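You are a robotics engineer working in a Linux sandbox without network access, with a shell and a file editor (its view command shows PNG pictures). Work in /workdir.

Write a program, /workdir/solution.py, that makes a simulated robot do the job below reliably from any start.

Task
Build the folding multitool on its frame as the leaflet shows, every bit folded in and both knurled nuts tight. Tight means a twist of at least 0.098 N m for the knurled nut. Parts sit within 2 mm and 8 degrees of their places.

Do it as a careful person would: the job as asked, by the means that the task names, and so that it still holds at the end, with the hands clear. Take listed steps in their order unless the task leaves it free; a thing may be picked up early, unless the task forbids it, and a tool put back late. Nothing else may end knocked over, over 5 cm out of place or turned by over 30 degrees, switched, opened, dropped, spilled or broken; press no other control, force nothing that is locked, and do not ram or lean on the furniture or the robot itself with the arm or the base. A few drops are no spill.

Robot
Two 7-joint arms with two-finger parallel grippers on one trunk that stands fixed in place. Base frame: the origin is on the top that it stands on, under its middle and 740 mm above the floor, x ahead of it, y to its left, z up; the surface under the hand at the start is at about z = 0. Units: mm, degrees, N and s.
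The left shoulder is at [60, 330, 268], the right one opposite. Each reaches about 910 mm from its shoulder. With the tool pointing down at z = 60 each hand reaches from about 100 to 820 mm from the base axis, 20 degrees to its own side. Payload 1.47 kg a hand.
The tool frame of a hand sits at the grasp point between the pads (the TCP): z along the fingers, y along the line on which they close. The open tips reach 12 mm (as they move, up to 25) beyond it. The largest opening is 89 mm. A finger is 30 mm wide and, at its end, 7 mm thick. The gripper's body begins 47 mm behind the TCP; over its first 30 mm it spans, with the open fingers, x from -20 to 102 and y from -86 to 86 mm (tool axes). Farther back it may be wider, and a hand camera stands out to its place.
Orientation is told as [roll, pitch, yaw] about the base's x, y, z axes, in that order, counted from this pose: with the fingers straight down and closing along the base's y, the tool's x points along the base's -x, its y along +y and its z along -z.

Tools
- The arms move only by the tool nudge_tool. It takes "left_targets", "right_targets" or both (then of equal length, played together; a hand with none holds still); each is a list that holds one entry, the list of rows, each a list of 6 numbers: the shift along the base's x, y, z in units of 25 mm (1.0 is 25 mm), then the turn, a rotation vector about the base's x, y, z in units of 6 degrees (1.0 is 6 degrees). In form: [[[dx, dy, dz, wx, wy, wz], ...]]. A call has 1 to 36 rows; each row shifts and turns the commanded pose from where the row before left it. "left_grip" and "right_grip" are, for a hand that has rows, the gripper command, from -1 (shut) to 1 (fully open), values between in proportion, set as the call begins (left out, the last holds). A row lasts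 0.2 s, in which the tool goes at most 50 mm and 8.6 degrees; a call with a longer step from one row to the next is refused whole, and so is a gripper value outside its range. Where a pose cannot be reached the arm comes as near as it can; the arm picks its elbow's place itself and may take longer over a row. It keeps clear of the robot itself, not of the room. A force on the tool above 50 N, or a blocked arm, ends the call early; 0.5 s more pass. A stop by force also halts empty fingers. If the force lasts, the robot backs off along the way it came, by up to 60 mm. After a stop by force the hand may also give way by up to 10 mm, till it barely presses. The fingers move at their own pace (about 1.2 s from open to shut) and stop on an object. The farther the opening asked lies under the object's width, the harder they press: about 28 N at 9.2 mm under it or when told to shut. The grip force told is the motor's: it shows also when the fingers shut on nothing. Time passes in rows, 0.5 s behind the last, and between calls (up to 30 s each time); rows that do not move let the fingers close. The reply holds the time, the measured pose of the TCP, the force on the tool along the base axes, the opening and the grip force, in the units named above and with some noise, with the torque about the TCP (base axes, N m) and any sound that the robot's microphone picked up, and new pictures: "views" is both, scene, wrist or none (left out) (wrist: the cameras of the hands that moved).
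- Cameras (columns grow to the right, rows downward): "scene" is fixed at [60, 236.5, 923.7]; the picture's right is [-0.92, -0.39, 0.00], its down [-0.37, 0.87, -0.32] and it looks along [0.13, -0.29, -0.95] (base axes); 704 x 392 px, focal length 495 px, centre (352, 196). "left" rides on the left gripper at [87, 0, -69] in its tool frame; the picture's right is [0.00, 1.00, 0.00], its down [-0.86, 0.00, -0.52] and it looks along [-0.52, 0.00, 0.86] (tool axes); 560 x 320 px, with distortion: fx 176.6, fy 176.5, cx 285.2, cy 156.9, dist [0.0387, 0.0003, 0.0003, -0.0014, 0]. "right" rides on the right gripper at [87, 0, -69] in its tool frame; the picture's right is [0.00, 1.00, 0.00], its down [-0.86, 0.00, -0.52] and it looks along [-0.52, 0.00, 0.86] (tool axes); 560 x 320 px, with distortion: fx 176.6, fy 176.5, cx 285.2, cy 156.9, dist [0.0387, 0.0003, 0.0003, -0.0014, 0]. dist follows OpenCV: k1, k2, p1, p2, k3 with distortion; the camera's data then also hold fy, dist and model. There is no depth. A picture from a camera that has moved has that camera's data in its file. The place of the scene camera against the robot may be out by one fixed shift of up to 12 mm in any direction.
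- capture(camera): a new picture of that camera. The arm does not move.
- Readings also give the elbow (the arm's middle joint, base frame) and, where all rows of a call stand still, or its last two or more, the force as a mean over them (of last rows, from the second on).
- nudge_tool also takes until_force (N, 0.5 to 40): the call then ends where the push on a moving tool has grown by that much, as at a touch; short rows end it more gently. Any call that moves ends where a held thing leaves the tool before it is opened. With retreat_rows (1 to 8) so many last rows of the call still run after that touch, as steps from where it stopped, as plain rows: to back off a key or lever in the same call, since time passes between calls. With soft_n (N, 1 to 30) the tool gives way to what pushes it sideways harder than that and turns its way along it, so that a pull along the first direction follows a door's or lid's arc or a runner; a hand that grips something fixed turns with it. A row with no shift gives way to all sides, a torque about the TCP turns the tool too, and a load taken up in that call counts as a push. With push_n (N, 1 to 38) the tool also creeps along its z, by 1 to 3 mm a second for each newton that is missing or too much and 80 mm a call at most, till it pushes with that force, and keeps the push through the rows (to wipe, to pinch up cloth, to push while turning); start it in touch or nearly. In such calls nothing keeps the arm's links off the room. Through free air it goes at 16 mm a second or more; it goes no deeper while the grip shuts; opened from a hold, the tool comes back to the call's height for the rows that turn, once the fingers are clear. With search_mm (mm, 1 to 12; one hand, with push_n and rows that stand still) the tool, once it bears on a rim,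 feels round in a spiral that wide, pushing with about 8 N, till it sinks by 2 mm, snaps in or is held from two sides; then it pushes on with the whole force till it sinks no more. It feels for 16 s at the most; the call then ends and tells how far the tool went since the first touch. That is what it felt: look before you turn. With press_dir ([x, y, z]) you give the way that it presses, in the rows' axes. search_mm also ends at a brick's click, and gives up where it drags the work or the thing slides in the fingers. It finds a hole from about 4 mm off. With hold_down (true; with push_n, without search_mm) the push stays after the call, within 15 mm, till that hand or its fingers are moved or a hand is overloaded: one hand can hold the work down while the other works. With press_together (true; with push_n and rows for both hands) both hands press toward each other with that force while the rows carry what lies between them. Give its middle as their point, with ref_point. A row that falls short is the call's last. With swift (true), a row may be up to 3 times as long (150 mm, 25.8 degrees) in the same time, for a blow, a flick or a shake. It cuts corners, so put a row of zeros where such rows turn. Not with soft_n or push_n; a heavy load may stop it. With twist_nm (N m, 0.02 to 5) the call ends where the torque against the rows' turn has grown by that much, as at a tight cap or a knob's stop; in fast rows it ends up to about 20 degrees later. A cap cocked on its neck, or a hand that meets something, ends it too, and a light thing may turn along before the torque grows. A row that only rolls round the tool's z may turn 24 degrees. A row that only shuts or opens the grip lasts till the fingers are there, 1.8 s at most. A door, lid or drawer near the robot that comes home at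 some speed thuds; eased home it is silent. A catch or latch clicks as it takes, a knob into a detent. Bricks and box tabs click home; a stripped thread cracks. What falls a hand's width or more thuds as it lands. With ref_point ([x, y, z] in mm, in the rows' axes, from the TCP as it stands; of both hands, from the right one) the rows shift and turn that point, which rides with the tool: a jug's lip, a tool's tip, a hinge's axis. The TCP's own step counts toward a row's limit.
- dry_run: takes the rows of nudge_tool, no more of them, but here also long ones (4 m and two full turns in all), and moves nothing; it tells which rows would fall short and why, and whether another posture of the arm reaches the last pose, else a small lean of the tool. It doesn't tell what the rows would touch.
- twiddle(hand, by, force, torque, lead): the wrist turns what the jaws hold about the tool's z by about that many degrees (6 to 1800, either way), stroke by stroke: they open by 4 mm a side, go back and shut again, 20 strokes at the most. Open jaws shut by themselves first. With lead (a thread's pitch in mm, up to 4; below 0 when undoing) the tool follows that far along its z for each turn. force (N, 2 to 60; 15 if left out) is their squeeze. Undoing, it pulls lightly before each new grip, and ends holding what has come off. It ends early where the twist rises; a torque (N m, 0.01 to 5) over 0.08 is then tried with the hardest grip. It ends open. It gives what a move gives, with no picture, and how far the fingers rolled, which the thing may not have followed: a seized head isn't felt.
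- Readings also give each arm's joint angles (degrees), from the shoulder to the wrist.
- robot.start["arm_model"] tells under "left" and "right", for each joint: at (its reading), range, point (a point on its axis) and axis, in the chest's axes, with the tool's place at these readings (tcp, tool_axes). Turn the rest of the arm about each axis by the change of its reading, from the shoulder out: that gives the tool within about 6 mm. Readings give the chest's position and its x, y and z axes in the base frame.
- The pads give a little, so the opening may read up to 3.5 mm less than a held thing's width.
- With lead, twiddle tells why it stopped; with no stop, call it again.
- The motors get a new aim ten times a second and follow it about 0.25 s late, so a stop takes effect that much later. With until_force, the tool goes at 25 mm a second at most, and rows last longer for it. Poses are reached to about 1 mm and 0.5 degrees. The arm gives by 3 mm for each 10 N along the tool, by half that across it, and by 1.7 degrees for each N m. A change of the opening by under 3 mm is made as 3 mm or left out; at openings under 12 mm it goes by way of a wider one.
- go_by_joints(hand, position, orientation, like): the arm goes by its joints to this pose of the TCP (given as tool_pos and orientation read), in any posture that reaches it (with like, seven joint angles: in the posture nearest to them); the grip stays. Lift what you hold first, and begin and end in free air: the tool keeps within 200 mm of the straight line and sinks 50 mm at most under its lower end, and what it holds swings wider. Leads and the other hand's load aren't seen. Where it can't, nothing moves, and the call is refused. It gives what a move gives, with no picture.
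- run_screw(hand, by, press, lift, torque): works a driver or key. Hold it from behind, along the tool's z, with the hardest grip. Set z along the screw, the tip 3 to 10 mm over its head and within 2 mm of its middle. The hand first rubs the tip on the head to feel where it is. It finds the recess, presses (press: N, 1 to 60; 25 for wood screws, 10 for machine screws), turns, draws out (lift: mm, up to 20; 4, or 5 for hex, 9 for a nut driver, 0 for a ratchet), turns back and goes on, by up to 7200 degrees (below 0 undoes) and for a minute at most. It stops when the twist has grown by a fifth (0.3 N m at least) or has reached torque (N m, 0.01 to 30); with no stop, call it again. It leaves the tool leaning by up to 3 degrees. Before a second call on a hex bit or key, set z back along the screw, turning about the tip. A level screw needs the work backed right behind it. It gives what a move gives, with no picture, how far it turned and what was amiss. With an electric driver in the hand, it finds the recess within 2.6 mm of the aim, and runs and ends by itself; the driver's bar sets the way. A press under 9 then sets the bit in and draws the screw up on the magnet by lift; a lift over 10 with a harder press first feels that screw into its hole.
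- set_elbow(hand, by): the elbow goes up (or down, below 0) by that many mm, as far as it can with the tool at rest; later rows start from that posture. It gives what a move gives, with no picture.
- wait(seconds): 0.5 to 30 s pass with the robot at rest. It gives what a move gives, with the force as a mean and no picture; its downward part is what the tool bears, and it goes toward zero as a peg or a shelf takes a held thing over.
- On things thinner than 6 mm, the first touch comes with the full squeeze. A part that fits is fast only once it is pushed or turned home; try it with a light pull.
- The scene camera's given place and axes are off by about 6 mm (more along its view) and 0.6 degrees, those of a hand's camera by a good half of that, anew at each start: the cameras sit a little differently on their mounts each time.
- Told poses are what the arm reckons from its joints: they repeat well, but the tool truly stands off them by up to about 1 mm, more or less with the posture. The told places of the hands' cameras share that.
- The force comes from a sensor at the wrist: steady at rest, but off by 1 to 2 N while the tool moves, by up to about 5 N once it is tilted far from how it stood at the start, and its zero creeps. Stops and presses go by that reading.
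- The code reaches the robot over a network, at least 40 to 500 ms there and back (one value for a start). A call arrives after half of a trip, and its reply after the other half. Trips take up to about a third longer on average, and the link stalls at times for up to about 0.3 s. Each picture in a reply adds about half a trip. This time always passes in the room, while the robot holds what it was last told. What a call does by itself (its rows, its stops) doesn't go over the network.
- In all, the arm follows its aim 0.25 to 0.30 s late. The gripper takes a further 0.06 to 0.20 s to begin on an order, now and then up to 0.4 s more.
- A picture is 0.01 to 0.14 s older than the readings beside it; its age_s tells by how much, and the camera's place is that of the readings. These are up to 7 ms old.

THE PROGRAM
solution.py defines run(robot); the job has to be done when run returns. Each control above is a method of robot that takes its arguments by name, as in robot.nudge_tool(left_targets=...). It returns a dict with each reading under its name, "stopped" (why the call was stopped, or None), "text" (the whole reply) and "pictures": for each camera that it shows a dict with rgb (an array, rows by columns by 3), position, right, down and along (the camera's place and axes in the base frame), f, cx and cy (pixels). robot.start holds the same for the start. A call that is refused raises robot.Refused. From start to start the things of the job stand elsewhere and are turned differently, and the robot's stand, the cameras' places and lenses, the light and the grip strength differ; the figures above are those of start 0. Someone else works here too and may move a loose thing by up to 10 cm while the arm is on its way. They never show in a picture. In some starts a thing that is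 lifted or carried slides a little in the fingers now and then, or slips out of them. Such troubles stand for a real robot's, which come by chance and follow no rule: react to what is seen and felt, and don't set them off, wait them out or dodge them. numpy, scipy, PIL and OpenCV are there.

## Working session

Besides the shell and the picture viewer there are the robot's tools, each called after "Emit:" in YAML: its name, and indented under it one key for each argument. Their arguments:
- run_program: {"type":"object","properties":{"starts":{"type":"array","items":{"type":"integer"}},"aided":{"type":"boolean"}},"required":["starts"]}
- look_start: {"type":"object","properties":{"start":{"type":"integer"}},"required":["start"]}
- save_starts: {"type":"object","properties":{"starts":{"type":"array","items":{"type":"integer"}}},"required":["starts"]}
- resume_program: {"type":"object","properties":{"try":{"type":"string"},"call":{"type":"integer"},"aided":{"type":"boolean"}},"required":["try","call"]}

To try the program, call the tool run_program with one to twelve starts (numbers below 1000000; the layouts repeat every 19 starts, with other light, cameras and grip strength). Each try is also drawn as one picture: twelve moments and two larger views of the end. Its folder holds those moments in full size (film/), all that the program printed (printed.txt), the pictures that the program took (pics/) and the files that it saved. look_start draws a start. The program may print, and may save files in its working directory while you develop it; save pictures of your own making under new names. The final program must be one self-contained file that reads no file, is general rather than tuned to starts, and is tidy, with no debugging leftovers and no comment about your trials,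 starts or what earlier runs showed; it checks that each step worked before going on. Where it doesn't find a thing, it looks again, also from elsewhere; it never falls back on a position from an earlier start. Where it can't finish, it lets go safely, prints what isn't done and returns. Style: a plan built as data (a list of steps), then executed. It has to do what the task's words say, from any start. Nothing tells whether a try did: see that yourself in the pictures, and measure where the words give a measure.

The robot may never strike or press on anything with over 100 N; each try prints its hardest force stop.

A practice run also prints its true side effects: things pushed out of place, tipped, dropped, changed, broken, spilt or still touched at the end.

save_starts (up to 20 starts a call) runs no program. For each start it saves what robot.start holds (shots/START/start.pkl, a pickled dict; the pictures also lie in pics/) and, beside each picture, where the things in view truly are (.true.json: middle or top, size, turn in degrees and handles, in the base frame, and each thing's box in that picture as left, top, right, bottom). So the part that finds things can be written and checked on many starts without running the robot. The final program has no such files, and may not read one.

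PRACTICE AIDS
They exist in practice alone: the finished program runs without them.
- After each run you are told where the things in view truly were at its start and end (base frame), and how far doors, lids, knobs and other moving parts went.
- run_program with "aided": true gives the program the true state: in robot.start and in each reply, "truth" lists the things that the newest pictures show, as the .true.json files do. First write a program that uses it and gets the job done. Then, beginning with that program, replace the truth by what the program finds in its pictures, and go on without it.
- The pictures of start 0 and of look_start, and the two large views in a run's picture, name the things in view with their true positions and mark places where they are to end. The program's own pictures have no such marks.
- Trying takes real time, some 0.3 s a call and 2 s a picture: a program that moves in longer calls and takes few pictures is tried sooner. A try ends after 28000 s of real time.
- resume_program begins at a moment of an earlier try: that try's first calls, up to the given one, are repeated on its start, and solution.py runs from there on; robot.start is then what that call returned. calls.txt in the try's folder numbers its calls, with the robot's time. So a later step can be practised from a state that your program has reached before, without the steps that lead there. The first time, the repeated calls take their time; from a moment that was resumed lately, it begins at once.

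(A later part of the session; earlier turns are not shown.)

```bash
cd /workdir && cat src/40_arm.py src/50_bench.py
```

```text
# ---------------------------------------------------------------- the hands

TIP = 25.2  # how far the shut finger tips reach beyond the TCP
CAMERA_OFFSET = 87.0
WIDE_OPEN = 89.0
THREAD_PITCH = 0.8
CRAMPED = 210.0  # nearer to its foot than this, an arm has to swing its elbow out
CLEAR = 76.0  # finger tips and what they hold pass over the posts at this height
ARM_FEET = {'left': np.array([60.0, 330.0, 0.0]), 'right': np.array([60.0, -330.0, 0.0])}
COLUMNS = [np.zeros(3), *ARM_FEET.values()]  # where the robot's trunk and arms stand on the table


class Trouble(Exception):
    """A step went wrong in a way that another try may mend."""


class Dropped(Trouble):
    """The held part has left the fingers."""

    def __init__(self, kind):
        super().__init__(f'the {kind.name} slipped out of the fingers')
        self.kind = kind


class Pose(Frame):
    """A hand's pose, at its finger tips: x points away from its camera, y is the closing line, z runs up the fingers.

    The spin is the yaw as the wrist has it, so it may lie beyond half a turn. The lean is a rotation vector.
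    """

    def __init__(self, tip, spin, lean=(0.0, 0.0, 0.0)):
        self.spin, self.lean = float(spin), np.array(lean, float)
        super().__init__(tip, turn(lean) @ turn(UP * spin))

    def shifted(self, by):
        return Pose(self.origin + by, self.spin, self.lean)

    def at_height(self, z):
        return self.shifted(UP * (z - self.origin[2]))

    def raised(self, z):
        return self.at_height(max(z, self.origin[2]))

    def drawn_back(self, by):
        return self.shifted(by * self.axes[:, 2])

    def toward(self, other, share):
        pairs = (self.origin, other.origin), (self.spin, other.spin), (self.lean, other.lean)
        return Pose(*(a + (b - a) * share for a, b in pairs))


def hand_hull(gap):
    """Outermost points of a hand: finger tips, finger links, the box on its back and its camera."""
    return np.array([[x, side * y, z] for side in (-1, 1) for xs, y, z in (
        ((-15, 15), gap / 2 + 7, 0), ((-15, 15), 55 + gap / 3, 68), ((57,), 30, 105), ((-108,), 15, 90)) for x in xs])


def waypoints(poses, step, swing):
    way = list(poses[:1])
    for a, b in zip(poses, poses[1:]):
        angle = abs(b.spin - a.spin) + np.linalg.norm(b.lean - a.lean)
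        count = int(np.ceil(max(np.linalg.norm(b.origin - a.origin) / step, angle / swing)))
        way += [a.toward(b, (i + 1) / count) for i in range(count)]
    return way


def rows_along(way):
    return [[*map(float, (b.outer(TIP * UP) - a.outer(TIP * UP)) / 25), *map(float, rotvec(b.axes @ a.axes.T) / 6)]
            for a, b in zip(way, way[1:])]


class Hand:
    """One arm. Rows go on from the commanded pose, the aim; the measured pose scatters round it."""

    def __init__(self, robot, name):
        self.robot, self.name, self.side = robot, name, 1 if name == 'left' else -1
        self.mount, self.board_colour = np.zeros(6), None
        self.load = None
        self.read(robot.start)
        self.camera = self.pose.seeing(camera_frame(robot.start['pictures'][name]))

    def spin_for(self, yaw, place, wrist=0.0):
        """The spin with this yaw at which the last joint comes nearest to the given angle."""
        near = bearing(place - ARM_FEET[self.name]) + self.side * (wrist + 170)
        return near + wrap(yaw - near)

    def read(self, reply, aim=None):
        axes = Rotation.from_euler('xyz', reply[f'{self.name}_orientation'], degrees=True).as_matrix()
        hinge = np.cross(UP, axes[:, 2])
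        size = np.linalg.norm(hinge)
        lean = hinge / max(size, 1e-9) * np.degrees(np.arctan2(size, axes[2, 2]))
        tcp = np.array(reply[f'{self.name}_tool_pos'], float)
        spin = self.spin_for(rotvec(turn(-lean) @ axes)[2], tcp + 250 * axes[:, 2], reply[f'{self.name}_joint angles'][6])
        self.pose = Pose(tcp - TIP * axes[:, 2], spin, lean)
        self.gap, self.joints = reply[f'{self.name}_finger_gap'], reply[f'{self.name}_joint angles']
        self.force = np.array(reply.get(f'{self.name}_mean force', reply[f'{self.name}_wrist_force']))
        self.on_aim = aim is not None and not reply.get('stopped') and np.linalg.norm(aim.origin - self.pose.origin) < 2.5
        self.readings = self.readings + 1 if self.on_aim else 1
        self.aim = aim.toward(self.pose, 1 / min(self.readings, 6)) if self.on_aim else self.pose
        return reply.get('stopped')

    def nudge(self, way, gap=None, **options):
        if gap is not None:
            options[f'{self.name}_grip'] = float(np.clip((gap + 0.6) / 45 - 1, -1, 1))
        reply = self.robot.nudge_tool(**{f'{self.name}_targets': [rows_along([self.aim, *way])]}, **options)
        stopped = self.read(reply, None if 'push_n' in options else way[-1])
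        if self.load and (self.gap < 2 or 'left the tool' in (stopped or '')):
            raise Dropped(self.load.kind)
        return stopped

    def move(self, *poses, step=40.0, gap=None, touch=None):
        """Go through the poses. With touch (N), stop at a push that hard and tell whether there was one."""
        options = {} if touch is None else {'until_force': touch}
        way = waypoints([self.aim, *poses], step, 8.0)[1:] + [poses[-1]] * (touch is None)
        misses = 0
        while way:
            part, way = way[:28], way[28:]
            stopped = self.nudge(waypoints([self.aim, part[0]], 45.0, 8.3)[1:-1] + part, gap, **options)
            if stopped and touch is not None:
                return True
            if stopped:
                raise Trouble(f'the {self.name} arm was stopped: {stopped}')
            if not self.on_aim and touch is None:
                misses += 1
                if np.linalg.norm(self.pose.origin - part[-1].origin) > (40 if misses < 3 else 8):
                    raise Trouble(f'the {self.name} arm fell short of its aim')
                way = way or part[-1:] * (misses < 3)
        return False

    def close_in(self, pose, start, end, touch):
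        """Come down the fingers' line from start to end short of a pose. The first stretch is repeated, making up
        for its sideways miss, till it runs true. Tells whether something was touched."""
        for _ in range(5):
            if self.move(pose.drawn_back(start), pose.drawn_back(start - 3.5), step=1.2, touch=touch):
                return True
            miss = apart(pose.inner(self.pose.origin), 0)
            if miss < 0.4:
                break
            self.aim = self.aim.toward(self.pose, 0.6)
        if miss > 2:
            raise Trouble(f'the {self.name} arm does not get into line')
        return self.move(self.aim.drawn_back(end - pose.inner(self.aim.origin)[2]), step=1.0, touch=touch)

    def work_down(self, z, step=1.0):
        """Take the held part down its post to a height. Where it is held up, it feels round for the way on."""
        resting, stalls = self.force[2], 0
        while stalls < 4 and self.pose.origin[2] > z + 0.6:
            before = self.pose.origin[2]
            if not self.move(self.aim.at_height(z), step=step, touch=8) and self.force[2] < resting + 2.5:
                return
            stalls = stalls + 1 if self.pose.origin[2] > before - 0.4 else 0
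            if stalls in (1, 3):
                self.nudge([self.aim] * 2, push_n=8, search_mm=2)

    def sideways_force(self, shift=0.0):
        self.nudge([self.aim.shifted(shift)] * 4)
        return self.force * [1, 1, 0]

    def ease(self, unloaded):
        """Shift till the held part no longer bears sideways on its post, or it would spin as the fingers open."""
        shift = 0.0
        for _ in range(8):
            push = self.sideways_force(shift) - unloaded
            if np.linalg.norm(push) < 0.5:
                return
            shift = 0.3 * push / np.linalg.norm(push)

    def overhang(self, pose):
        """How far the hand and what it holds hang under the middle of its finger tips."""
        points = hand_hull(self.gap)
        if self.load:
            points = np.concatenate([points, self.load.body()])
        return -(points @ pose.axes[2]).min()

    def outreach(self, pose):
        return apart(pose.outer(285 * UP), ARM_FEET[self.name])

    def aloft(self, pose):
        return pose.raised(CLEAR + self.overhang(pose))

    def rise(self):
        self.move(self.aim.shifted(6 * UP), step=3)
        self.move(self.aloft(self.aim), step=25)

    def grip(self, gap):
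        stopped = self.nudge([self.aim], gap)
        if stopped:
            raise Trouble(f'the {self.name} fingers were stopped: {stopped}')

    def twiddle(self, angle, twist):
        """Turn a nut that far, or till it resists with that twist (N m). Tells whether it did."""
        try:
            reply = self.robot.twiddle(hand=self.name, by=angle, force=15, torque=twist, lead=THREAD_PITCH * np.sign(angle))
        except self.robot.Refused:
            self.read(self.robot.wait(seconds=0.5))
            self.grip(24)
            return False
        return 'torque' in (self.read(reply) or '')

    def reaches(self, *poses):
        rows = rows_along(waypoints([self.aim, *poses], 120.0, 45.0))
        return not rows or 'every row is in reach' in self.robot.dry_run(**{f'{self.name}_targets': [rows]})['text']

    def look(self):
        picture = self.robot.capture(camera=self.name)['pictures'][self.name]
        corners = self.pose.outer([[-15, -self.gap / 2, 0], [-15, self.gap / 2, 0]])
        view = View(picture, self.pose.carrying(self.camera), self.mount, self.board_colour, corners)
        self.board_colour = view.board_colour
        return view

    def looking_at(self, place, yaw, z=CLEAR, back=0.0):
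        """The pose with the camera straight above a place, or that far short of it."""
        tip = lifted(place, z) + (CAMERA_OFFSET - back) * heading(yaw)
        return Pose(tip, self.spin_for(yaw, tip))

    def keep_elbow_up(self):
        """Left alone, the elbow wanders sideways and down, toward the walls."""
        if abs(np.sin(np.radians(self.joints[1])) * np.sin(np.radians(self.joints[2]))) > 0.28:
            try:
                self.read(self.robot.set_elbow(hand=self.name, by=300))
            except self.robot.Refused:
                pass

    def sweep(self, poses, gap=None):
        """Go through poses in free air, a stretch at a time."""
        way = waypoints([self.aim, *poses], 25.0 if self.load else 40.0, 8.0)[1:]
        count = int(np.ceil(len(way) / 12))
        for i in range(count):
            self.move(*way[i * len(way) // count:(i + 1) * len(way) // count], step=45.0, gap=gap)
            self.keep_elbow_up()


# ---------------------------------------------------------------- what stands where

class Kind:
    """A kind of part: its shapes (the right way up first), where the fingers may take it and how wide it is there
    (the proper place first), and the pegs (place, radius) that it rests on at first."""

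    def __init__(self, name, shapes, holds, pegs, count=1):
        self.name, self.shapes, self.holds, self.pegs, self.count = name, shapes, holds, pegs, count
        self.shape = shapes[0]


KINDS = {kind.name: kind for kind in [
    *(Kind(f'{colour} bit', [shape], [(0, 14), (23, 7), (42, 4), (53, 4)], [(0, 4.5), (48, 9)]) for colour, shape in BITS.items()),
    Kind('spacer', [SPACER, SPACER_ON_ITS_SIDE], [(0, 12)], [(0, 4.5)], 5),
    Kind('plate', [PLATE], [(0, 16), (25, 16), (-25, 16), (40, 16), (-40, 16)], [(-37, 4.5), (37, 4.5)]),
    Kind('nut', [NUT, NUT_UPSIDE_DOWN, NUT_ON_ITS_SIDE], [(0, 16)], [], 2)]}


class Thing:
    """A part with its frame: in the room if it lies loose, in the hand if it is held."""

    def __init__(self, kind, frame, score=1.0, shape=None):
        self.kind, self.frame, self.score, self.shape = kind, frame, score, shape or kind.shape

    def body(self):
        """Points round its top and its foot."""
        points = self.shape.points
        return self.frame.outer(np.concatenate([points, points * [1, 1, 0] - self.shape.thick * UP]))


def clearance(points, gap, width):
    """How far the nearest of the points (in a hand's frame) stays from the hand as its fingers shut from gap to width."""
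    x, y, z = points[:, 0], abs(points[:, 1]), points[:, 2]
    outside = gap / 2 + np.interp(z, [0, 8, 14, 38, 68], [7.5, 7.5, 12, 12, 52])
    fingers = np.max([abs(x) - 15, y - outside, width / 2 - y, -5 * z], 0)
    body = np.max([x - np.interp(z, [68, 100], [20, 60]), -112 - x, y - 90, 62 - z], 0)
    return float(np.minimum(fingers, body).min(initial=99))


class Bench:
    """The holder, the board under it, the leaflet behind the board, the loose parts and the empty pegs."""

    def __init__(self):
        self.holder = None
        self.stack_top = HOLDER_TOP
        self.loose = []
        self.pegs = np.zeros((0, 3))
        self.missing = {kind: kind.count for kind in KINDS.values()}

    def post(self, side):
        return self.holder.outer([side * POST_OFFSET, 0, POST_TOP - HOLDER_TOP])

    def ground(self, points):
        """The height of the table, the board or the holder at these places."""
        local = self.holder.inner(points)
        over_board = np.all([(low < local[..., i]) & (local[..., i] < high) for i, (low, high) in enumerate(BOARD_SIDES)], 0)
        return np.where((abs(local[..., :2]) < (60, 20)).all(-1), HOLDER_TOP, BOARD_TOP * over_board)

    def room(self, points):
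        """How far points are from the leaflet, which leans back behind the board, and from the side walls."""
        leaflet = self.holder.inner(points)[..., 1] - BOARD_SIDES[1][0] + 18 + 0.5 * points[..., 2]
        return np.minimum(leaflet, 630 - abs(points[..., 1]))

    def admits(self, pose, gap):
        return self.holder is None or self.room(pose.outer(hand_hull(gap))).min() > 0

    def unhidden(self, view, kind):
        """A test of the places where a loose part could show: not behind the robot or the work, not on the leaflet."""
        eye = view.camera.origin

        def allowed(points):
            rays = points - eye
            free = (self.room(eye - rays * eye[2] / rays[..., 2:]) > -4) & (points[..., 0] > -30)
            for foot, radius in zip(COLUMNS, (62, 72, 72)):
                share = ((foot - eye)[:2] * rays[..., :2]).sum(-1) / np.maximum(apart(rays, 0) ** 2, 1)
                free &= apart(eye + share.clip(0, 1)[..., None] * rays, foot) > radius
            for z in np.arange(HOLDER_TOP, POST_TOP + 6, 8):
                local = abs(self.holder.inner(eye + rays * (z - eye[2]) / rays[..., 2:]))
                if kind.name == 'plate':
                    free &= (local[..., 0] > 48) | (local[..., 1] > 11)
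                elif kind.count > 1:
                    free &= apart(local, [POST_OFFSET, 0, 0]) > 10
            return free

        return allowed

    def spot(self, kind, view, centre, reach):
        return kind.shape.spot(view, centre, reach, self.unhidden(view, kind))

    def take_stock(self, views, kinds):
        """Note anew where the views suggest parts of these kinds."""
        for kind in kinds:
            found = []
            for view in views:
                below = lifted(view.camera.origin, 15 if kind.name == 'nut' else 20)
                for score, frame in self.spot(kind, view, below, 1.5 * view.camera.origin[2]):
                    slant = apart(frame.origin, below) / view.camera.origin[2]
                    found.append(Thing(kind, frame, score * (1 - 0.15 * slant)))
            kept = []
            for thing in sorted(found, key=lambda thing: -thing.score):
                if all(apart(thing.frame.origin, other.frame.origin) > 26 for other in kept):
                    kept.append(thing)
            self.loose = [thing for thing in self.loose if thing.kind is not kind] + kept[:self.missing[kind] + 1]

    def likely(self, kind):
        """The loose things that are taken for parts of this kind."""
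        things = sorted((thing for thing in self.loose if thing.kind is kind), key=lambda thing: -thing.score)
        return things[:self.missing[kind]]

    def locate(self, shape, rough, views):
        """A thing's frame, from a rough one, a view from above and one from the side.

        Most likely it lies level on something known; else it lies level at another height, or leans.
        """
        above, turning = views[0], [5] * bool(shape.period)
        long = shape.period and shape.up[2] > 0
        turns = [angle + flip for angle in (-8, -4, 0, 4, 8) for flip in range(0, shape.period, 180)]
        turns = turns if long else range(0, max(shape.period, 1), 15)
        if not long:
            rough = Frame.level(lifted(rough.origin, max(rough.origin[2], self.ground(rough.origin) + shape.thick)), 0)
        frame = shape.search([rough.turned(angle) for angle in turns], disc(6, 0.8), [above])
        frame = shape.fit(frame, [above], [0, 1, *turning])
        ray = above.camera.origin - frame.origin
        ray /= ray[2]
        supports = np.array([self.ground(frame.origin), PEG_TOP])
        resting = shape.search([frame], np.outer(supports + shape.thick - frame.origin[2], ray), views)
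        rises = np.outer(np.arange(shape.thick, 66) - frame.origin[2], ray)
        choices = [(shape.fit(resting, views, [0, 1, *turning]), 0.0),
                   (shape.fit(shape.search([frame], rises, views), views, [0, 1, 2, *turning]), 0.08)]
        if long:
            choices.append((shape.search([frame.moved([0, 0, 0, 0, pitch, 0]) for pitch in range(-42, 43, 6)], rises, views), 0.1))
        best = max(choices, key=lambda choice: shape.merit(choice[0], views)[0] - choice[1])[0]
        return shape.fit(best, [above], [0, 1]) if best.tilt < 1 else best

    def measure(self, thing, views):
        """Find a thing anew in close views. Tells whether it is there."""
        place, roughs = thing.frame.origin, []
        spots = [frame for view in views for _, frame in self.spot(thing.kind, view, place, 30)[:2]]
        for frame in spots + [Frame.level(place, thing.frame.yaw)]:
            if all(apart(frame.origin, other.origin) > 4 for other in roughs):
                roughs.append(frame)
        results = [(shape.merit(frame, views)[0], frame, shape) for shape in thing.kind.shapes
                   for frame in (self.locate(shape, rough, views) for rough in roughs)]
        merit, frame, shape = max(results, key=lambda result: result[0] - apart(result[1].origin, place) / 150)
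        if merit > 0.4:
            thing.score, thing.frame, thing.shape = 1 + merit, frame, shape
        return merit > 0.4

    def remove(self, thing):
        """A thing has been picked up; the pegs that it may have rested on stay."""
        self.loose.remove(thing)
        foot = thing.frame.outer([0, 0, -thing.shape.thick])
        if thing.frame.tilt < 5 and abs(foot[2] - PEG_TOP) < 1:
            for x, radius in thing.kind.pegs:
                rim = thing.frame.outer(arc(x, radius, 0, z=1 - thing.shape.thick)[0])
                self.pegs = np.concatenate([self.pegs, self.holder.inner(rim)])

    def obstacles(self, but=None):
        """Points on top of everything that stands on the table."""
        posts = [arc(side * POST_OFFSET, 3 if self.missing[KINDS['plate']] else 8, 0, z=z - HOLDER_TOP)[0]
                 for side in (-1, 1) for z in (POST_TOP, POST_TOP + 4)]
        stack = lattice(np.arange(-44, 45, 4), (-7, 0, 7)).reshape(-1, 3) + (self.stack_top - HOLDER_TOP) * UP
        (left, right), (far, near) = BOARD_SIDES
        corners = [(left, far), (right, far), (right, near), (left, near)]
        rim = [wall(a, b, 0, BOARD_TOP - HOLDER_TOP, 4)[0] for a, b in zip(corners, np.roll(corners, 1, 0))]
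        things = [thing.body() for kind in KINDS.values() for thing in self.likely(kind) if thing is not but]
        fixed = np.concatenate([HOLDER.points + BEVEL * UP, stack, self.pegs, *posts, *rim])
        return np.concatenate([self.holder.outer(fixed), *things])

    def free_places(self):
        """Places on the board near the holder, the roomiest first."""
        obstacles = self.obstacles()
        places = self.holder.outer(lattice(np.arange(-90, 91, 15), (-105, -90, -75, 60, 70)).reshape(-1, 3))
        body = lattice((-45, -20, 0, 20, 45), (0,)).reshape(-1, 3) @ self.holder.axes.T

        def merit(place):
            room = apart(obstacles[:, None], place + body).min()
            return min(room, 40) - apart(place, self.holder.outer([0, -90, 0])) / 50

        return [lifted(place, BOARD_TOP) for place in sorted(places, key=merit, reverse=True)]
```

```bash
cd /workdir && cat src/60_job.py
```

```text
# ---------------------------------------------------------------- the skills

LEFT, RIGHT = 1, -1
LAYER = 5.0
SEATED, TIGHT, HARDEST = 0.06, 0.11, 0.16  # a nut's twists in N m; the task asks for 0.098
LEAN_BACK, LEAN_FORWARD = 55.0, -20.0  # how far a hand can lean over its finger tips, away from its camera and toward it

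# Where a camera stands (x, y) and which way its hand is turned, to look over the table.
LOOKOUTS = {'right': [(290, 150, -90), (290, -50, -90), (290, -230, -90)], 'left': [(290, 100, 90), (290, 280, 90)]}
SECOND_LOOKOUTS = {'right': [(350, -100, 90), (350, -330, 90), (230, 60, 0), (230, -130, 0)],
                   'left': [(350, 100, -90), (350, 330, -90), (230, 170, 0)]}
# Views of the holder that tell how a camera sits on its hand: turn, height, distance short of the holder.
CALIBRATION_VIEWS = [(0, CLEAR, -37), (0, CLEAR, 55), (0, 130, 90), (90, 130, 50), (90, CLEAR, 0), (180, 130, 90),
                     (180, CLEAR, 55), (180, CLEAR, -37)]

Grasp = namedtuple('Grasp', 'cost hand pose gap width proper room')


def alike(grasp, other, within=8):
    return (other is not None and grasp.hand is other.hand and apart(grasp.pose.origin, other.pose.origin) < within
            and abs(grasp.pose.spin - other.pose.spin) < 10 and abs(grasp.pose.tilt - other.pose.tilt) < 10)


class Job:
    def __init__(self, robot):
        self.robot, self.bench = robot, Bench()
        self.hands = [Hand(robot, 'right'), Hand(robot, 'left')]
        self.active = None
        self.planned, self.failed = None, []  # the grasp under way, and those that came to nothing
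        self.nuts = {}  # for each post that has a nut on it: the hand that turns it, and its place

    # ------------------------------------------------------------ getting about

    def route(self, hand, goal, gap):
        """A way to the goal that passes over everything and that the arm can follow, or None."""
        if self.active not in (None, hand):
            self.park(self.active)
        start, end = hand.aloft(hand.aim), hand.aloft(goal)
        nearest = min(CRAMPED, hand.outreach(start), hand.outreach(end)) - 10
        hubs = [[lifted(place, end.origin[2])] for place in ((300, 0), (240, -hand.side * 130), (300, hand.side * 300))]
        for vias in ([], *hubs):
            way = [start, *(Pose(via, pose.spin, pose.lean) for via in vias for pose in (start, end)), end, goal]
            free = all(self.bench.admits(pose, gap) and hand.outreach(pose) > nearest for pose in waypoints(way, 30, 15)[1:])
            if free and hand.reaches(*way):
                return way
        return None

    def travel(self, hand, goal, gap=None):
        way = self.route(hand, goal, gap or hand.gap)
        if way is None:
            raise Trouble(f'the {hand.name} arm finds no way to {goal.origin.round()}')
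        self.active = hand
        hand.sweep(way[:-1], gap)
        hand.move(goal, step=25, gap=gap)

    def park(self, hand):
        rest = Pose((350, hand.side * 400, 170), hand.side * 135)
        self.active = hand
        hand.sweep(self.route(hand, rest, hand.gap) or [hand.aloft(hand.aim), rest])
        self.active = None

    def withdraw(self):
        for hand in reversed(self.hands):
            self.park(hand)

    # ------------------------------------------------------------ looking

    def overlook(self, hand, x, y, yaw):
        self.travel(hand, hand.looking_at((x, y), yaw, 170), None if hand.load else WIDE_OPEN)
        return hand.look()

    def find_holder(self, hand):
        for x, y, yaw in [(290, y, hand.side * 90) for y in -hand.side * np.array([130, 40, 220, -50, -140])]:
            view = self.overlook(hand, x, y, yaw)
            for _, frame in HOLDER.spot(view, lifted((x, y), HOLDER_TOP), 300)[:5]:
                frame = HOLDER.search([frame.turned(angle) for angle in range(-6, 7, 2)], disc(9, 1.5), [view])
                frame = HOLDER.fit(frame, [view], (0, 1, 2, 5))
                corners = view.project(frame.outer(lattice((-60, 60), (-20, 20))))
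                if HOLDER.merit(frame, [view])[0] > 0.65 and view.shows(corners).all():
                    self.bench.holder = Frame.level(lifted(frame.origin, HOLDER_TOP), frame.yaw % 180)
                    return
        if self.bench.holder is None:
            raise Trouble('the frame and its holder are not to be seen')

    def calibrate_camera(self, hand):
        holder, views = self.bench.holder, []
        for angle, z, back in CALIBRATION_VIEWS:
            yaw = holder.yaw + (0 if hand.side > 0 else 180) + hand.side * angle
            self.travel(hand, hand.looking_at(holder.origin, yaw, z, back), WIDE_OPEN)
            views.append(hand.look())
        mount, holder = calibrate(views, holder)
        if np.sort([HOLDER.merit(holder, [view])[0] for view in views])[1] < 0.45:
            raise Trouble(f'the views of the {hand.name} camera do not agree')
        hand.mount, self.bench.holder = mount, holder

    def survey(self, lookouts, kinds):
        hands = sorted(self.hands, key=lambda hand: hand is not self.active)
        self.bench.take_stock([self.overlook(hand, *place) for hand in hands for place in lookouts[hand.name]], kinds)

    def get_bearings(self):
        """Find the holder, learn how the cameras sit and note where the parts lie."""
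        views = []
        for hand in self.hands:
            hand.mount, hand.board_colour = np.zeros(6), None
            self.find_holder(hand)
            self.calibrate_camera(hand)
            views += [self.overlook(hand, *place) for place in LOOKOUTS[hand.name]]
        self.bench.take_stock(views, KINDS.values())

    def find(self, kind):
        """The loose thing to try next for a part of this kind, looking again and from elsewhere if none is known."""
        for lookouts, least in ((LOOKOUTS, 0.4), (SECOND_LOOKOUTS, 0.3), (None, 0.15)):
            things = [thing for thing in self.bench.likely(kind) if thing.score > least]
            if things:
                return min(things, key=lambda thing: apart(thing.frame.origin, self.bench.holder.origin))
            if lookouts:
                self.survey(lookouts, [kind])
        raise Trouble(f'no {kind.name} is to be seen')

    def viewpoints(self, thing, grasp):
        """Poses near a grasp that show the thing from above and from the side."""
        hand, hover = grasp.hand, grasp.pose.raised(CLEAR)
        if hover.tilt > 1:
            return [hand.aloft(hover).shifted(back * heading(hover.spin)) for back in (15, 90)]
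        back = 26 if thing.kind.shape.period else 0
        for angle, more in ((0, 0), (0, 30), (45, 0), (-45, 0), (90, 0), (-90, 0), (135, 0), (-135, 0), (180, 0)):
            above = hand.looking_at(thing.frame.origin, hover.spin + angle, CLEAR, back + more)
            if hand.outreach(above) > min(CRAMPED, hand.outreach(hover)) and self.route(hand, above, grasp.gap):
                break
        return above, hover

    def inspect(self, thing, grasp):
        """Measure a thing and its neighbours with the hand that is to take it."""
        hand, place, views = grasp.hand, thing.frame.origin, []
        for pose in self.viewpoints(thing, grasp):
            self.travel(hand, pose, grasp.gap if pose.tilt < 1 else 55)
            views.append(hand.look())
        if not self.bench.measure(thing, views):
            self.bench.loose.remove(thing)
            raise Trouble(f'the {thing.kind.name} is not where it was seen')
        for kind in KINDS.values():
            for other in self.bench.likely(kind):
                if other is not thing and other.score < 1 and apart(other.body(), place).min() < 32:
                    self.bench.measure(other, views)

    # ------------------------------------------------------------ picking up and laying down

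    def stances(self, thing):
        """Ways to set the fingers: (yaw, pitch, where the thing's waist comes on the pads, extra cost).

        The hand leans to turn a thing over or to get at one near the robot; it then takes it at the pads' lowest corner.
        """
        shape, anyway = thing.shape, self.bench.holder.yaw + np.arange(0, 360, 15)
        yaws = [(thing.frame.yaw + 180, 0), (thing.frame.yaw, 3 * (shape.period == 360))] if shape.period else product(anyway, [0])
        corners = {pitch: [15, 0, 0] + (shape.thick - shape.waist - 0.8) * turn([0, -pitch, 0]) @ UP for pitch in (25, 40, LEAN_BACK)}
        if shape.up[2] < 0:
            ways = [(LEAN_BACK, corners[LEAN_BACK], 0), (0, (0, 0, 2.5), 30)]
        elif shape.up[2] == 0:
            ways = [(0, (x, 0, 3.5), 10 - x) for x in (10, 0)]
        else:
            depths = (1.9,) if shape is NUT else (shape.waist + 0.5, shape.waist - 1.2)
            ways = [(0, (x, 0, depth), abs(x) / 3 - depth) for x, depth in product((0, -6, 6, -11, 11), depths)]
        if apart(COLUMNS, thing.frame.origin).min() < 200:
            ways += [(pitch, pad, 8 + pitch / 10 + 30 * (shape.up[2] <= 0)) for pitch, pad in corners.items()]
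        weight = 8 if shape.up[2] == 0 else 1
        return [(yaw, pitch, pad, weight * twist + cost) for (yaw, twist), (pitch, pad, cost) in product(yaws, ways)]

    def grasps(self, thing, before):
        """All ways to take a thing, each with its cost."""
        place, shape = thing.frame.origin, thing.shape
        obstacles = self.bench.obstacles(but=thing)
        obstacles = obstacles[apart(obstacles, place) < 200]
        for (x, width), (yaw, pitch, pad, cost), spare in product(thing.kind.holds, self.stances(thing), (11, 6)):
            waist, gap = thing.frame.outer([x, 0, -shape.waist]), width + spare
            pose = Pose(waist, yaw, pitch * heading(yaw + 90))
            pose = pose.shifted(-pose.axes @ pad)
            lift = max(0, self.bench.ground(waist) + 0.8 - pose.outer(hand_hull(gap))[:, 2].min())
            pose = pose.shifted(lift * UP)
            if not self.bench.admits(pose, gap):
                continue
            room = clearance(pose.inner(obstacles), gap, width)
            up = pose.seeing(thing.frame).axes @ shape.up
            proper = x == 0 and up[2] > 0.98 and abs(up[0]) < 0.06 and (shape is not NUT or (pad[0] == 0 and lift < 1))
            cost += 2 * max(0, 4 - room) + 60 * (room < 0.8) + 15 * (x != 0) + abs(x) / 20 + 12 / spare + 2 * lift + 6 * (not proper)
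            for hand in self.hands:
                grasp = Grasp(cost, hand, Pose(pose.origin, hand.spin_for(yaw, pose.origin), pose.lean), gap, width, proper, room)
                distance = hand.outreach(pose)
                if distance > CRAMPED - 30:
                    strain = distance / 100 + 15 * (distance < CRAMPED) + abs(grasp.pose.spin - hand.side * 90) / 60
                    habit = 15 * sum(alike(grasp, other) for other in self.failed) - 3 * alike(grasp, before, 30)
                    yield grasp._replace(cost=cost + strain + habit + (hand is not self.active))

    def choose_grasp(self, thing, before=None):
        refused = set()
        for grasp in sorted(self.grasps(thing, before), key=lambda grasp: grasp.cost):
            posture = grasp.hand, round(grasp.pose.spin), round(grasp.pose.tilt)
            if posture not in refused and self.route(grasp.hand, grasp.pose, grasp.gap):
                self.planned = grasp
                return grasp
            refused.add(posture)
        self.bench.loose.remove(thing)
        raise Trouble(f'the {thing.kind.name} lies out of reach')

    def approach(self, kind):
        """Find a part and hover over it. Gives the thing and the way to take it."""
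        thing = self.find(kind)
        grasp = self.choose_grasp(thing)
        for _ in range(3):
            self.inspect(thing, grasp)
            before, grasp = grasp, self.choose_grasp(thing, grasp)
            if grasp.hand is before.hand and abs(grasp.pose.spin - before.pose.spin) < 35:
                break
        return thing, grasp

    def take(self, thing, grasp):
        hand, pose, name = grasp.hand, grasp.pose, thing.kind.name
        short = pose.inner(thing.body())[:, 2].max() + 5
        self.travel(hand, pose.drawn_back(short).raised(CLEAR), grasp.gap)
        if hand.move(pose.drawn_back(short + 2), step=5, touch=6) or hand.close_in(pose, short, 0, 5):
            if pose.inner(hand.pose.origin)[2] > 1.5:
                raise Trouble(f'the fingers met something beside the {name}')
            hand.move(hand.aim.shifted(1.0 * UP))
        hand.grip(0)
        if hand.gap < 2:
            raise Trouble(f'the fingers missed the {name}')
        seat = hand.pose.seeing(thing.frame)
        if grasp.proper:
            seat = Frame.level(seat.outer(-thing.shape.waist * UP) * [1, 0, 1] + thing.shape.waist * UP, seat.yaw)
        if hand.move(hand.aim.shifted(3 * UP), step=1.5, touch=6) and hand.gap > 2:
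            self.bench.loose.remove(thing)
            raise Trouble(f'what was taken for the {name} does not lift')
        hand.load = Thing(thing.kind, seat, shape=thing.shape)
        self.bench.remove(thing)
        hand.rise()
        self.planned = None

    def pick(self, kind):
        """Take a part so that it sits right for fitting; one that does not is first laid down in the open."""
        for _ in range(7):
            thing, grasp = self.approach(kind)
            self.take(thing, grasp)
            if grasp.proper and abs(grasp.hand.gap - grasp.width) < 1.8:
                return grasp.hand
            self.lay_down(grasp.hand)
        raise Trouble(f'the {kind.name} does not sit right in the fingers')

    def let_go(self, hand):
        """Open the fingers, a little higher if they have touched, since their tips reach out as they open."""
        if not hand.on_aim:
            hand.move(hand.aim.shifted(1.2 * UP))
        hand.load = None
        hand.grip(min(hand.gap + 8, WIDE_OPEN))
        hand.rise()

    def resting_poses(self, hand):
        """Poses that set the held thing down in the open, turned as far toward the right way up as the hand can lean."""
        held = hand.load
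        up = held.frame.axes @ held.shape.up
        askew = np.degrees(np.arctan2(up[0], up[2]))
        pitch = wrap(180 - askew) if abs(askew) > 150 else np.clip(-askew, LEAN_FORWARD, LEAN_BACK)
        body, obstacles = held.body(), self.bench.obstacles()
        for place, angle in product(self.bench.free_places()[:20], (0, 180, 45 * hand.side, -45 * hand.side)):
            yaw = self.bench.holder.yaw + 90 - hand.side * 90 + angle
            pose = Pose(place, hand.spin_for(yaw, place), pitch * heading(yaw + 90))
            pose = pose.shifted(lifted(place - pose.outer((body.min(0) + body.max(0)) / 2), hand.overhang(pose) + 1.2))
            if clearance(pose.inner(obstacles), hand.gap + 8, 0) > 5:
                yield pose

    def lay_down(self, hand):
        held = hand.load
        pose = next((pose for pose in self.resting_poses(hand) if self.route(hand, pose, hand.gap)), None)
        if pose is None:
            raise Trouble(f'there is no room to lay the {held.kind.name} down')
        self.travel(hand, pose.shifted(8 * UP))
        hand.move(pose, step=1.0, touch=3)
        lying = hand.pose.carrying(held.frame)
        self.bench.loose.append(Thing(held.kind, Frame.level(lifted(lying.origin, BOARD_TOP + held.kind.shape.thick), lying.yaw), 2.0))
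        self.let_go(hand)

    # ------------------------------------------------------------ fitting

    def sight_post(self, hand, side, yaw):
        """Look at a post from straight above. Gives its tip and the view."""
        for _ in range(2):
            self.travel(hand, hand.looking_at(self.bench.post(side), yaw))
            view = hand.look()
            holder = HOLDER.search([self.bench.holder], disc(4, 0.8), [view])
            guess = Frame.level(self.bench.post(side) + holder.origin - self.bench.holder.origin, 0)
            post = POST.fit(POST.search([guess], disc(2, 0.4), [view]), [view], (0, 1))
            if HOLDER.merit(holder, [view])[0] > 0.35:
                if apart(holder.origin, self.bench.holder.origin) > 1.5:
                    self.bench.holder = holder
                return post.origin, view
            self.find_holder(hand)
        raise Trouble('the post is not where it was')

    def check_seat(self, hand, view):
        """See that the held part has not slid in the fingers."""
        held = hand.load
        expected = hand.pose.carrying(held.frame)
        turns = [expected.turned(angle) for angle in (range(-9, 10, 3) if held.shape.period == 360 else [0])]
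        near, far = (held.shape.search(turns, np.outer(np.arange(-span, span + 0.1, 0.4), hand.pose.axes[:, 0]), [view])
                     for span in (1.2, 8))
        if held.shape.merit(far, [view])[0] > held.shape.merit(near, [view])[0] + 0.1:
            raise Trouble(f'the {held.kind.name} has slid in the fingers')
        seen = held.shape.fit(near, [view], (0, 1, 5) if held.shape.period else (0, 1))
        if held.shape.period == 360:
            held.frame = held.frame.turned(expected.seeing(seen).yaw)
        return seen

    def aim_at_post(self, hand, side):
        """The pose that has the held part's foot on the tip of its post (side 0: of both), or the empty fingers' tips."""
        held = hand.load

        def hand_yaw(axis):
            if held and held.shape.period == 360:
                return axis + 90 + 90 * side - held.frame.yaw
            return axis + 90 - 90 * hand.side

        tips = []
        for post in [side] if side else [-hand.side, hand.side]:
            tip, view = self.sight_post(hand, post, hand_yaw(self.bench.holder.yaw))
            if held:
                self.check_seat(hand, view)
            tips.append(tip)
        axis = self.bench.holder.yaw if side else bearing((tips[1] - tips[0]) * hand.side)
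        pose = Pose(np.mean(tips, 0), hand.spin_for(hand_yaw(axis), tips[0]))
        return pose.shifted(-pose.axes @ held.frame.outer(-held.shape.thick * UP)) if held else pose

    def lower_onto_post(self, hand, side, depth):
        """Lower the held part till it is that far down the post. Gives the pose at the tip and the force in free air."""
        for _ in range(3):
            pose = self.aim_at_post(hand, side)
            self.travel(hand, pose.drawn_back(6))
            unloaded = hand.sideways_force()
            hand.close_in(pose, 6, -5, 5)
            hand.work_down(pose.origin[2] - depth - 0.9)
            if hand.pose.origin[2] < pose.origin[2] - depth + 0.2:
                return pose, unloaded
            hand.move(hand.aim.shifted(5 * UP), step=2.5)
        raise Trouble(f'the {hand.load.kind.name} does not go onto the post')

    def feel_height(self, hand, pose, gap, lowest):
        """Come down with the finger tips that far apart; gives the height at which they touch."""
        self.travel(hand, pose.at_height(CLEAR), gap)
        hand.close_in(pose.at_height(lowest), CLEAR - lowest, 0, 5)
        height = hand.pose.origin[2]
        hand.rise()
        return height

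    def slide_home(self, hand, z, unloaded):
        """Slide the held part down its post and let go of it just short of the height z of the finger tips."""
        hand.work_down(z + 5, 1.6)
        hand.work_down(z + 1.2)
        if hand.pose.origin[2] > z + 3:
            raise Trouble(f'the {hand.load.kind.name} jams on the post')
        if hand.pose.origin[2] < z + 0.7 or not hand.on_aim:
            hand.move(hand.aim.at_height(z + 1.4))
        hand.ease(unloaded)
        self.let_go(hand)

    def thread(self, name, side, level):
        """Put a part on its post and slide it down to its level."""
        kind, foot = KINDS[name], HOLDER_TOP + level * LAYER
        hand = self.pick(kind)
        try:
            pose, unloaded = self.lower_onto_post(hand, side, 3)
            self.slide_home(hand, pose.origin[2] + foot - POST_TOP, unloaded)
        except Dropped:
            if apart(hand.pose.origin, self.bench.post(side)) > 15:
                raise
            hand.load = None
            hand.rise()
            top = self.feel_height(hand, self.aim_at_post(hand, side), 8.5, foot + 1)
            if abs(top - foot - kind.shape.thick) > 1.5:
                raise
        self.bench.missing[kind] -= 1
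        self.bench.stack_top = foot + kind.shape.thick

    def sight_bit(self, hand, shape, folded):
        """The frame of the topmost bit, which is near the given one if it is folded in."""
        self.travel(hand, hand.looking_at(self.bench.holder.origin, hand.aim.spin, back=30), 25)
        view = hand.look()
        for turns in (range(-24, 25), range(-180, 180, 2)):
            frames = [folded.turned(angle).moved([0, 0, 0, 0, droop, 0]) for angle in turns for droop in (0, 5)]
            seen = shape.fit(shape.search(frames, disc(1.2, 0.6), [view]), [view])
            if shape.merit(seen, [view])[0] > 0.35:
                return seen
        raise Trouble('the bit is not to be seen on its post')

    def straighten(self, name, side):
        """See that the topmost bit points at the other post; else lift it a little, so that its tip is free, and swing it in."""
        hand, kind = self.active, KINDS[name]
        folded = Frame.level(lifted(self.bench.post(side), self.bench.stack_top), self.bench.holder.yaw + 90 + 90 * side)
        seen = self.sight_bit(hand, kind.shape, folded)
        skew = wrap(seen.yaw - folded.yaw)
        if abs(skew) < 2.8:
            return
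        place = lifted(seen.origin, self.bench.stack_top - LAYER + 1.2)
        pose = Pose(place, hand.spin_for(self.bench.holder.yaw + 90 - 90 * hand.side, place) + skew)
        self.travel(hand, pose.at_height(CLEAR), 25)
        unloaded = hand.sideways_force()
        if hand.close_in(pose, CLEAR - place[2], 0, 5):
            raise Trouble(f'the fingers met something beside the {name}')
        hand.grip(0)
        hand.move(hand.aim.shifted(5 * UP), step=1.0, touch=10)
        hand.move(Pose(hand.aim.origin, hand.aim.spin - skew))
        hand.work_down(place[2] + 0.6)
        hand.ease(unloaded)
        self.let_go(hand)
        if abs(wrap(self.sight_bit(hand, kind.shape, folded).yaw - folded.yaw)) > 2.8:
            raise Trouble(f'the {name} is not folded in')

    def fold_in(self):
        """Square the bits up between the fingers."""
        hand = self.active
        pose = self.aim_at_post(hand, 0).at_height(HOLDER_TOP + 2)
        self.travel(hand, pose.at_height(self.bench.stack_top + 6), 45)
        if hand.move(pose, step=2, touch=5):
            raise Trouble('something lies beside the bits')
        hand.grip(0)
        folded = hand.gap < 8
        self.let_go(hand)
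        if not folded:
            raise Trouble('a bit sticks out')

    def start_nut(self, side):
        """Set a nut on a post and give it its first turns."""
        kind = KINDS['nut']
        hand = self.pick(kind)
        post = self.lower_onto_post(hand, side, 1.0)[0].carrying(hand.load.frame).origin
        hand.load = None
        self.nuts[side] = hand, post
        self.bench.missing[kind] -= 1
        hand.twiddle(540, SEATED)
        self.let_go(hand)

    def turn_nut(self, hand, post, angle, twist):
        """Turn a nut with the finger tips just clear of the plate. Tells whether it resists with that twist."""
        hand.move(Pose(lifted(post, self.bench.stack_top + 2.2 + THREAD_PITCH * angle / 360), hand.aim.spin), step=3)
        return hand.twiddle(angle, twist)

    def tighten(self, side):
        """Run a nut down, turn it as hard as the fingers can, and test its twist and its height."""
        if side not in self.nuts:
            self.start_nut(side)
        hand, post = self.nuts[side]
        pose = Pose(lifted(post, self.bench.stack_top + 4), hand.spin_for(self.bench.holder.yaw + 90 - 90 * hand.side, post))
        self.travel(hand, pose.at_height(CLEAR), 26)
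        if hand.close_in(pose, CLEAR - pose.origin[2], 0, 5):
            raise Trouble('the fingers meet something beside the nut')
        tight = False
        for _ in range(6):
            if self.turn_nut(hand, post, 540, SEATED):
                self.turn_nut(hand, post, 90, HARDEST)
                tight = self.turn_nut(hand, post, 45, TIGHT)
                break
        self.let_go(hand)
        proud = self.feel_height(hand, Pose(post, hand.aim.spin), 0.1, POST_TOP + 1) - self.bench.stack_top - NUT.thick
        if proud < -1.8:
            del self.nuts[side]
            self.bench.missing[KINDS['nut']] += 1
            raise Dropped(KINDS['nut'])
        if not tight or proud > 1.5:
            raise Trouble('the nut does not come tight')

    # ------------------------------------------------------------ mending

    def recover(self, trouble):
        """Leave the working hand empty and clear of everything."""
        hand = self.active
        if self.planned:
            self.failed.append(self.planned)
            self.planned = None
        if hand is None:
            return
        if isinstance(trouble, Dropped):
            hand.load = None
            hand.rise()
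            self.survey(LOOKOUTS, [trouble.kind])
        elif hand.load:
            hand.rise()
            self.lay_down(hand)
        else:
            self.let_go(hand)
```

```bash
cd /workdir && cat src/70_plan.py; cat dev/build.sh; ls dev; cat dev/debug.py 2>/dev/null; ls runs | tail -40
```

```text
# ---------------------------------------------------------------- the plan

Step = namedtuple('Step', 'words skill arguments vital', defaults=[True])  # nothing can follow a vital step that fails
POSTS = {LEFT: 'left', RIGHT: 'right'}
LEAFLET = [('blue', LEFT), ('green', RIGHT), ('red', LEFT), ('purple', RIGHT), ('orange', LEFT)]  # from the frame up
TRIES = 8


def make_plan():
    plan = [Step('clear the view', Job.withdraw, ()), Step('find the frame and the parts', Job.get_bearings, ())]
    for level, (colour, side) in enumerate(LEAFLET):
        plan.append(Step(f'put the {colour} bit on the {POSTS[side]} post', Job.thread, (f'{colour} bit', side, level)))
        plan.append(Step(f'fold the {colour} bit in', Job.straighten, (f'{colour} bit', side)))
        plan.append(Step(f'put a spacer on the {POSTS[-side]} post', Job.thread, ('spacer', -side, level)))
    plan.append(Step('square the bits up', Job.fold_in, ()))
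    plan.append(Step('put the side plate on both posts', Job.thread, ('plate', 0, len(LEAFLET))))
    for side, name in POSTS.items():
        plan.append(Step(f'start a nut on the {name} post', Job.start_nut, (side,), vital=False))
        plan.append(Step(f'tighten the {name} nut', Job.tighten, (side,), vital=False))
    plan.append(Step('take the hands away', Job.withdraw, ()))
    return plan


def attempt(job, action, *arguments):
    """Do something; give the trouble that it met, if any."""
    try:
        action(job, *arguments)
    except (Trouble, job.robot.Refused) as trouble:
        return trouble
    return None


def carry_out(job, step):
    for _ in range(TRIES):
        trouble = attempt(job, step.skill, *step.arguments)
        if trouble is None:
            return True
        print(f'{step.words}: {trouble}')
        while trouble is not None:
            trouble = attempt(job, Job.recover, trouble)
            trouble = trouble if isinstance(trouble, Dropped) else None
    return False


def run(robot):
    job, plan, undone = Job(robot), make_plan(), []
    for index, step in enumerate(plan):
        if carry_out(job, step):
            continue
        if step.vital:
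            undone += plan[index:]
            attempt(job, Job.withdraw)
            break
        undone.append(step)
    print('Not done: ' + '; '.join(step.words for step in undone) if undone else 'The multitool is built and both nuts are tight.')
#!/bin/bash
cd /workdir; cat src/*.py > /tmp/sol.py
for f in "$@"; do cat dev/$f.py >> /tmp/sol.py; done
python3 -m py_compile /tmp/sol.py && cp /tmp/sol.py solution.py; python3 -m pyflakes /tmp/sol.py 2>/dev/null | grep -v "redefinition"
arm0.py
base0.py
base1.py
build.sh
cal.pkl
cal2.pkl
crop.py
debug.py
ed.py
exp1.py
exp2.py
exp3.py
exp30.py
exp4.py
exp5.py
exp6.py
exp7.py
exp8.py
leaf.py
lib.py
nonut.py
nutonly.py
nuts.sh
plan.py
poses.sh
resume.py
resumed.py
sheet.py
show.sh
t_a.py
t_bias.py
t_cal.py
t_cal2.py
t_col.py
t_dim.py
t_elbow.py
t_find.py
t_meas.py
t_nut.py
t_post.py
t_skew.py
t_stack.py


# ======================= practice-only tracing
import pickle, time, traceback
LOG = open('log.txt', 'w')
np.set_printoptions(precision=2, suppress=True, linewidth=200)
STATE = {'n': 0, 'reply': {}, 'truth': [], 'calls': 0}
def log(*a): print(*a, file=LOG, flush=True)
def hook(owner, name):
    def deco(f):
        old = getattr(owner, name) if not isinstance(owner, dict) else owner[name]
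        new = lambda *a, **k: f(old, *a, **k)
        owner.__setitem__(name, new) if isinstance(owner, dict) else setattr(owner, name, new)
    return deco
def fr(f): return '%s y%.1f t%.1f' % (f.origin, f.yaw, f.tilt)
def true_near(name, p):
    c = [t for t in STATE['truth'] if name.split()[0] in t['name']]
    if not c: return ''
    t = min(c, key=lambda t: apart(t['centre'], p)); return 'TRUE %s y%s t%s' % (t['centre'], t['yaw'], t['tilt'])
def held_truth(h):
    c = [t for t in STATE['truth'] if h.load.kind.name.split()[0] in t['name']]
    if not c: return ''
    mid = h.load.frame.outer([26.5 * ('bit' in h.load.kind.name), 0, -h.load.shape.thick / 2])
    t = min(c, key=lambda t: apart(t['centre'], h.pose.outer(mid))); return 'TRUEDIFF %s t%s' % ((h.pose.inner(t['centre']) - mid).round(1), t['tilt'])
@hook(Job, 'feel_height')
def _(old, j, *a):
    z = old(j, *a); log('FELT', z); return z
@hook(Hand, 'read')
def _(old, h, reply, aim=None):
    st = old(h, reply, aim); n = h.name; STATE['reply'] = reply
    snd = [x for x in reply.get('text', '').split('\n') if 'sound' in x or 'hear' in x or 'rolled' in x]
    log('   ', n[0], 't%.0f' % reply['t'], h.pose.origin.round(1), '%.1f' % h.pose.spin, h.pose.lean[:2].round(1), 'F', reply[n + '_wrist_force'], 'M', reply[n + '_moment'], 'g', h.gap, reply[n + '_grip_force'], 'E', [round(x) for x in reply[n + '_elbow']], 'J', [round(x) for x in reply[n + '_joint angles']], (st or '')[:90], *snd)
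    return st
@hook(Hand, 'reaches')
def _(old, h, *poses):
    text = h.robot.dry_run(**{f'{h.name}_targets': [rows_along(waypoints([h.aim, *poses], 120.0, 45.0)) or [[0.0]*6]]})['text']
    ok = 'every row is in reach' in text
    if not ok: log('  NOREACH', h.name, len(poses), poses[-1].origin.round(), round(poses[-1].spin), text[:260].replace('\n', ' '))
    return ok
@hook(Hand, 'look')
def _(old, h):
    cap = h.robot.capture; got = {}
    class R:
        def capture(self, **k): got.update(cap(**k)); return got
    robot, h.robot = h.robot, R()
    try: v = old(h)
    finally: h.robot = robot
    STATE['n'] += 1; v.n = STATE['n']; STATE['truth'] = got.get('truth', [])
    b = STATE['job'].bench
    pickle.dump(dict(picture=got['pictures'][h.name], told=(v.told.origin, v.told.axes), mount=h.mount, colour=h.board_colour, pose=(h.pose.origin, h.pose.spin, h.pose.lean), gap=h.gap, truth=STATE['truth'], hand=h.name,
                     holder=b.holder and (b.holder.origin, b.holder.yaw), load=h.load and (h.load.kind.name, h.load.frame.origin, h.load.frame.axes)), open('v%03d.pkl' % v.n, 'wb'))
    log('  view', v.n)
    return v
@hook(Job, '__init__')
def _(old, j, robot): STATE['job'] = j; old(j, robot)
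@hook(Job, 'calibrate_camera')
def _(old, j, h): old(j, h); log('CAL', h.name, h.mount, fr(j.bench.holder))
@hook(Bench, 'take_stock')
def _(old, b, views, kinds):
    old(b, views, kinds); log('STOCK', [(t.kind.name[:4], round(float(t.score), 2), *map(int, t.frame.origin[:2])) for t in b.loose if t.kind in kinds])
@hook(Bench, 'measure')
def _(old, b, thing, views):
    ok = old(b, thing, views); log('MEAS', thing.kind.name, thing.kind.shapes.index(thing.shape), ok, '%.2f' % thing.score, fr(thing.frame), [v.n for v in views], true_near(thing.kind.name, thing.frame.origin)); return ok
@hook(Job, 'choose_grasp')
def _(old, j, *a):
    g = old(j, *a); log('GRASP', g.hand.name, g.pose.origin, '%.0f lean %.0f' % (g.pose.spin, g.pose.tilt), 'gap', g.gap, 'cost %.1f' % g.cost, g.proper); return g
@hook(Job, 'sight_post')
def _(old, j, h, side, yaw):
    p, v = old(j, h, side, yaw); log('POST', side, p, 'off', (p - j.bench.post(side))[:2], 'merit %.2f' % POST.merit(Frame.level(p, 0), [v])[0], v.n); return p, v
@hook(Job, 'lower_onto_post')
def _(old, j, h, *a):
    p = old(j, h, *a); log('ON', h.load.kind.name, 'miss', h.pose.origin - p[0].origin); return p
@hook(Job, 'let_go')
def _(old, j, h):
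    h.load and log('LETGO', h.load.kind.name, 'foot %.1f' % h.pose.carrying(h.load.frame).outer(-h.load.shape.thick * UP)[2], 'F', STATE['reply'][h.name + '_wrist_force']); old(j, h)
@hook(Job, 'check_seat')
def _(old, j, h, v):
    e = h.pose.carrying(h.load.frame); f0 = h.load.frame
    try: s = old(j, h, v)
    except Trouble: log('SEAT slid', v.n, held_truth(h)); raise
    log('SEAT', h.load.kind.name, f0.origin, 'diff', h.pose.inner(s.origin) - f0.origin, 'yaw %.1f' % e.seeing(s).yaw, 'merit %.2f' % h.load.shape.merit(s, [v])[0], v.n, held_truth(h)); return s
@hook(Hand, 'nudge')
def _(old, h, way, gap=None, **o):
    st = old(h, way, gap, **o)
    if 'push_n' in o: log('SEARCH', st, [x for x in STATE['reply']['text'].split('\n') if not x.startswith(('left_', 'right_', 'chest', 't:'))][:3])
    return st
@hook(Hand, 'ease')
def _(old, h, u):
    t = STATE['reply']['t']; old(h, u); log('EASE', (h.force - u)[:2], 'dt %.0f' % (STATE['reply']['t'] - t), 'left_mean force' in STATE['reply'])
@hook(Job, 'sight_bit')
def _(old, j, h, shape, folded):
    s = old(j, h, shape, folded); log('SKEW %.1f' % wrap(s.yaw - folded.yaw), 't%.0f' % s.tilt, STATE['n'], true_near([c for c in BITS if BITS[c] is shape][0], s.origin)); return s
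def dump_state(job, index):
    b = job.bench
    S = dict(t=STATE['reply'].get('t'), index=index, active=job.active and job.active.name,
             hands=[(h.name, h.mount, h.board_colour, (h.camera.origin, h.camera.axes), (h.aim.origin, h.aim.spin, h.aim.lean), h.gap) for h in job.hands],
             holder=b.holder and (b.holder.origin, b.holder.axes), top=b.stack_top, pegs=b.pegs, missing={k.name: n for k, n in b.missing.items()},
             nuts={s: (h.name, p) for s, (h, p) in job.nuts.items()},
             loose=[(t.kind.name, t.frame.origin, t.frame.axes, t.score, t.kind.shapes.index(t.shape)) for t in b.loose])
    pickle.dump(S, open('state%02d.pkl' % index, 'wb'))
@hook(globals(), 'carry_out')
def _(old, job, step):
    STATE['index'] = STATE.get('index', -1) + 1; dump_state(job, STATE['index']); return old(job, step)
@hook(globals(), 'attempt')
def _(old, job, action, *a):
    log('==', action.__name__, *a)
    t = old(job, action, *a)
    if t is not None: log('TROUBLE', t)
    return t
@hook(globals(), 'run')
def _(old, robot):
    try: old(robot)
    except Exception: log(traceback.format_exc()); print(traceback.format_exc()[-700:])
018_start7
019_start2
019_start7
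020_start2
021_start3
021_start4
021_start7
022_start3
022_start4
023_start3
023_start4
024_start3
025_start3
026_start0
026_start1
026_start14
026_start5
026_start6
026_start9
027_start1
027_start10
027_start11
027_start12
027_start15
027_start16
027_start17
027_start18
027_start2
027_start6
027_start8
027_start9
028_start11
028_start13
028_start15
028_start17
028_start3
028_start4
028_start6
028_start9
029_start11
```

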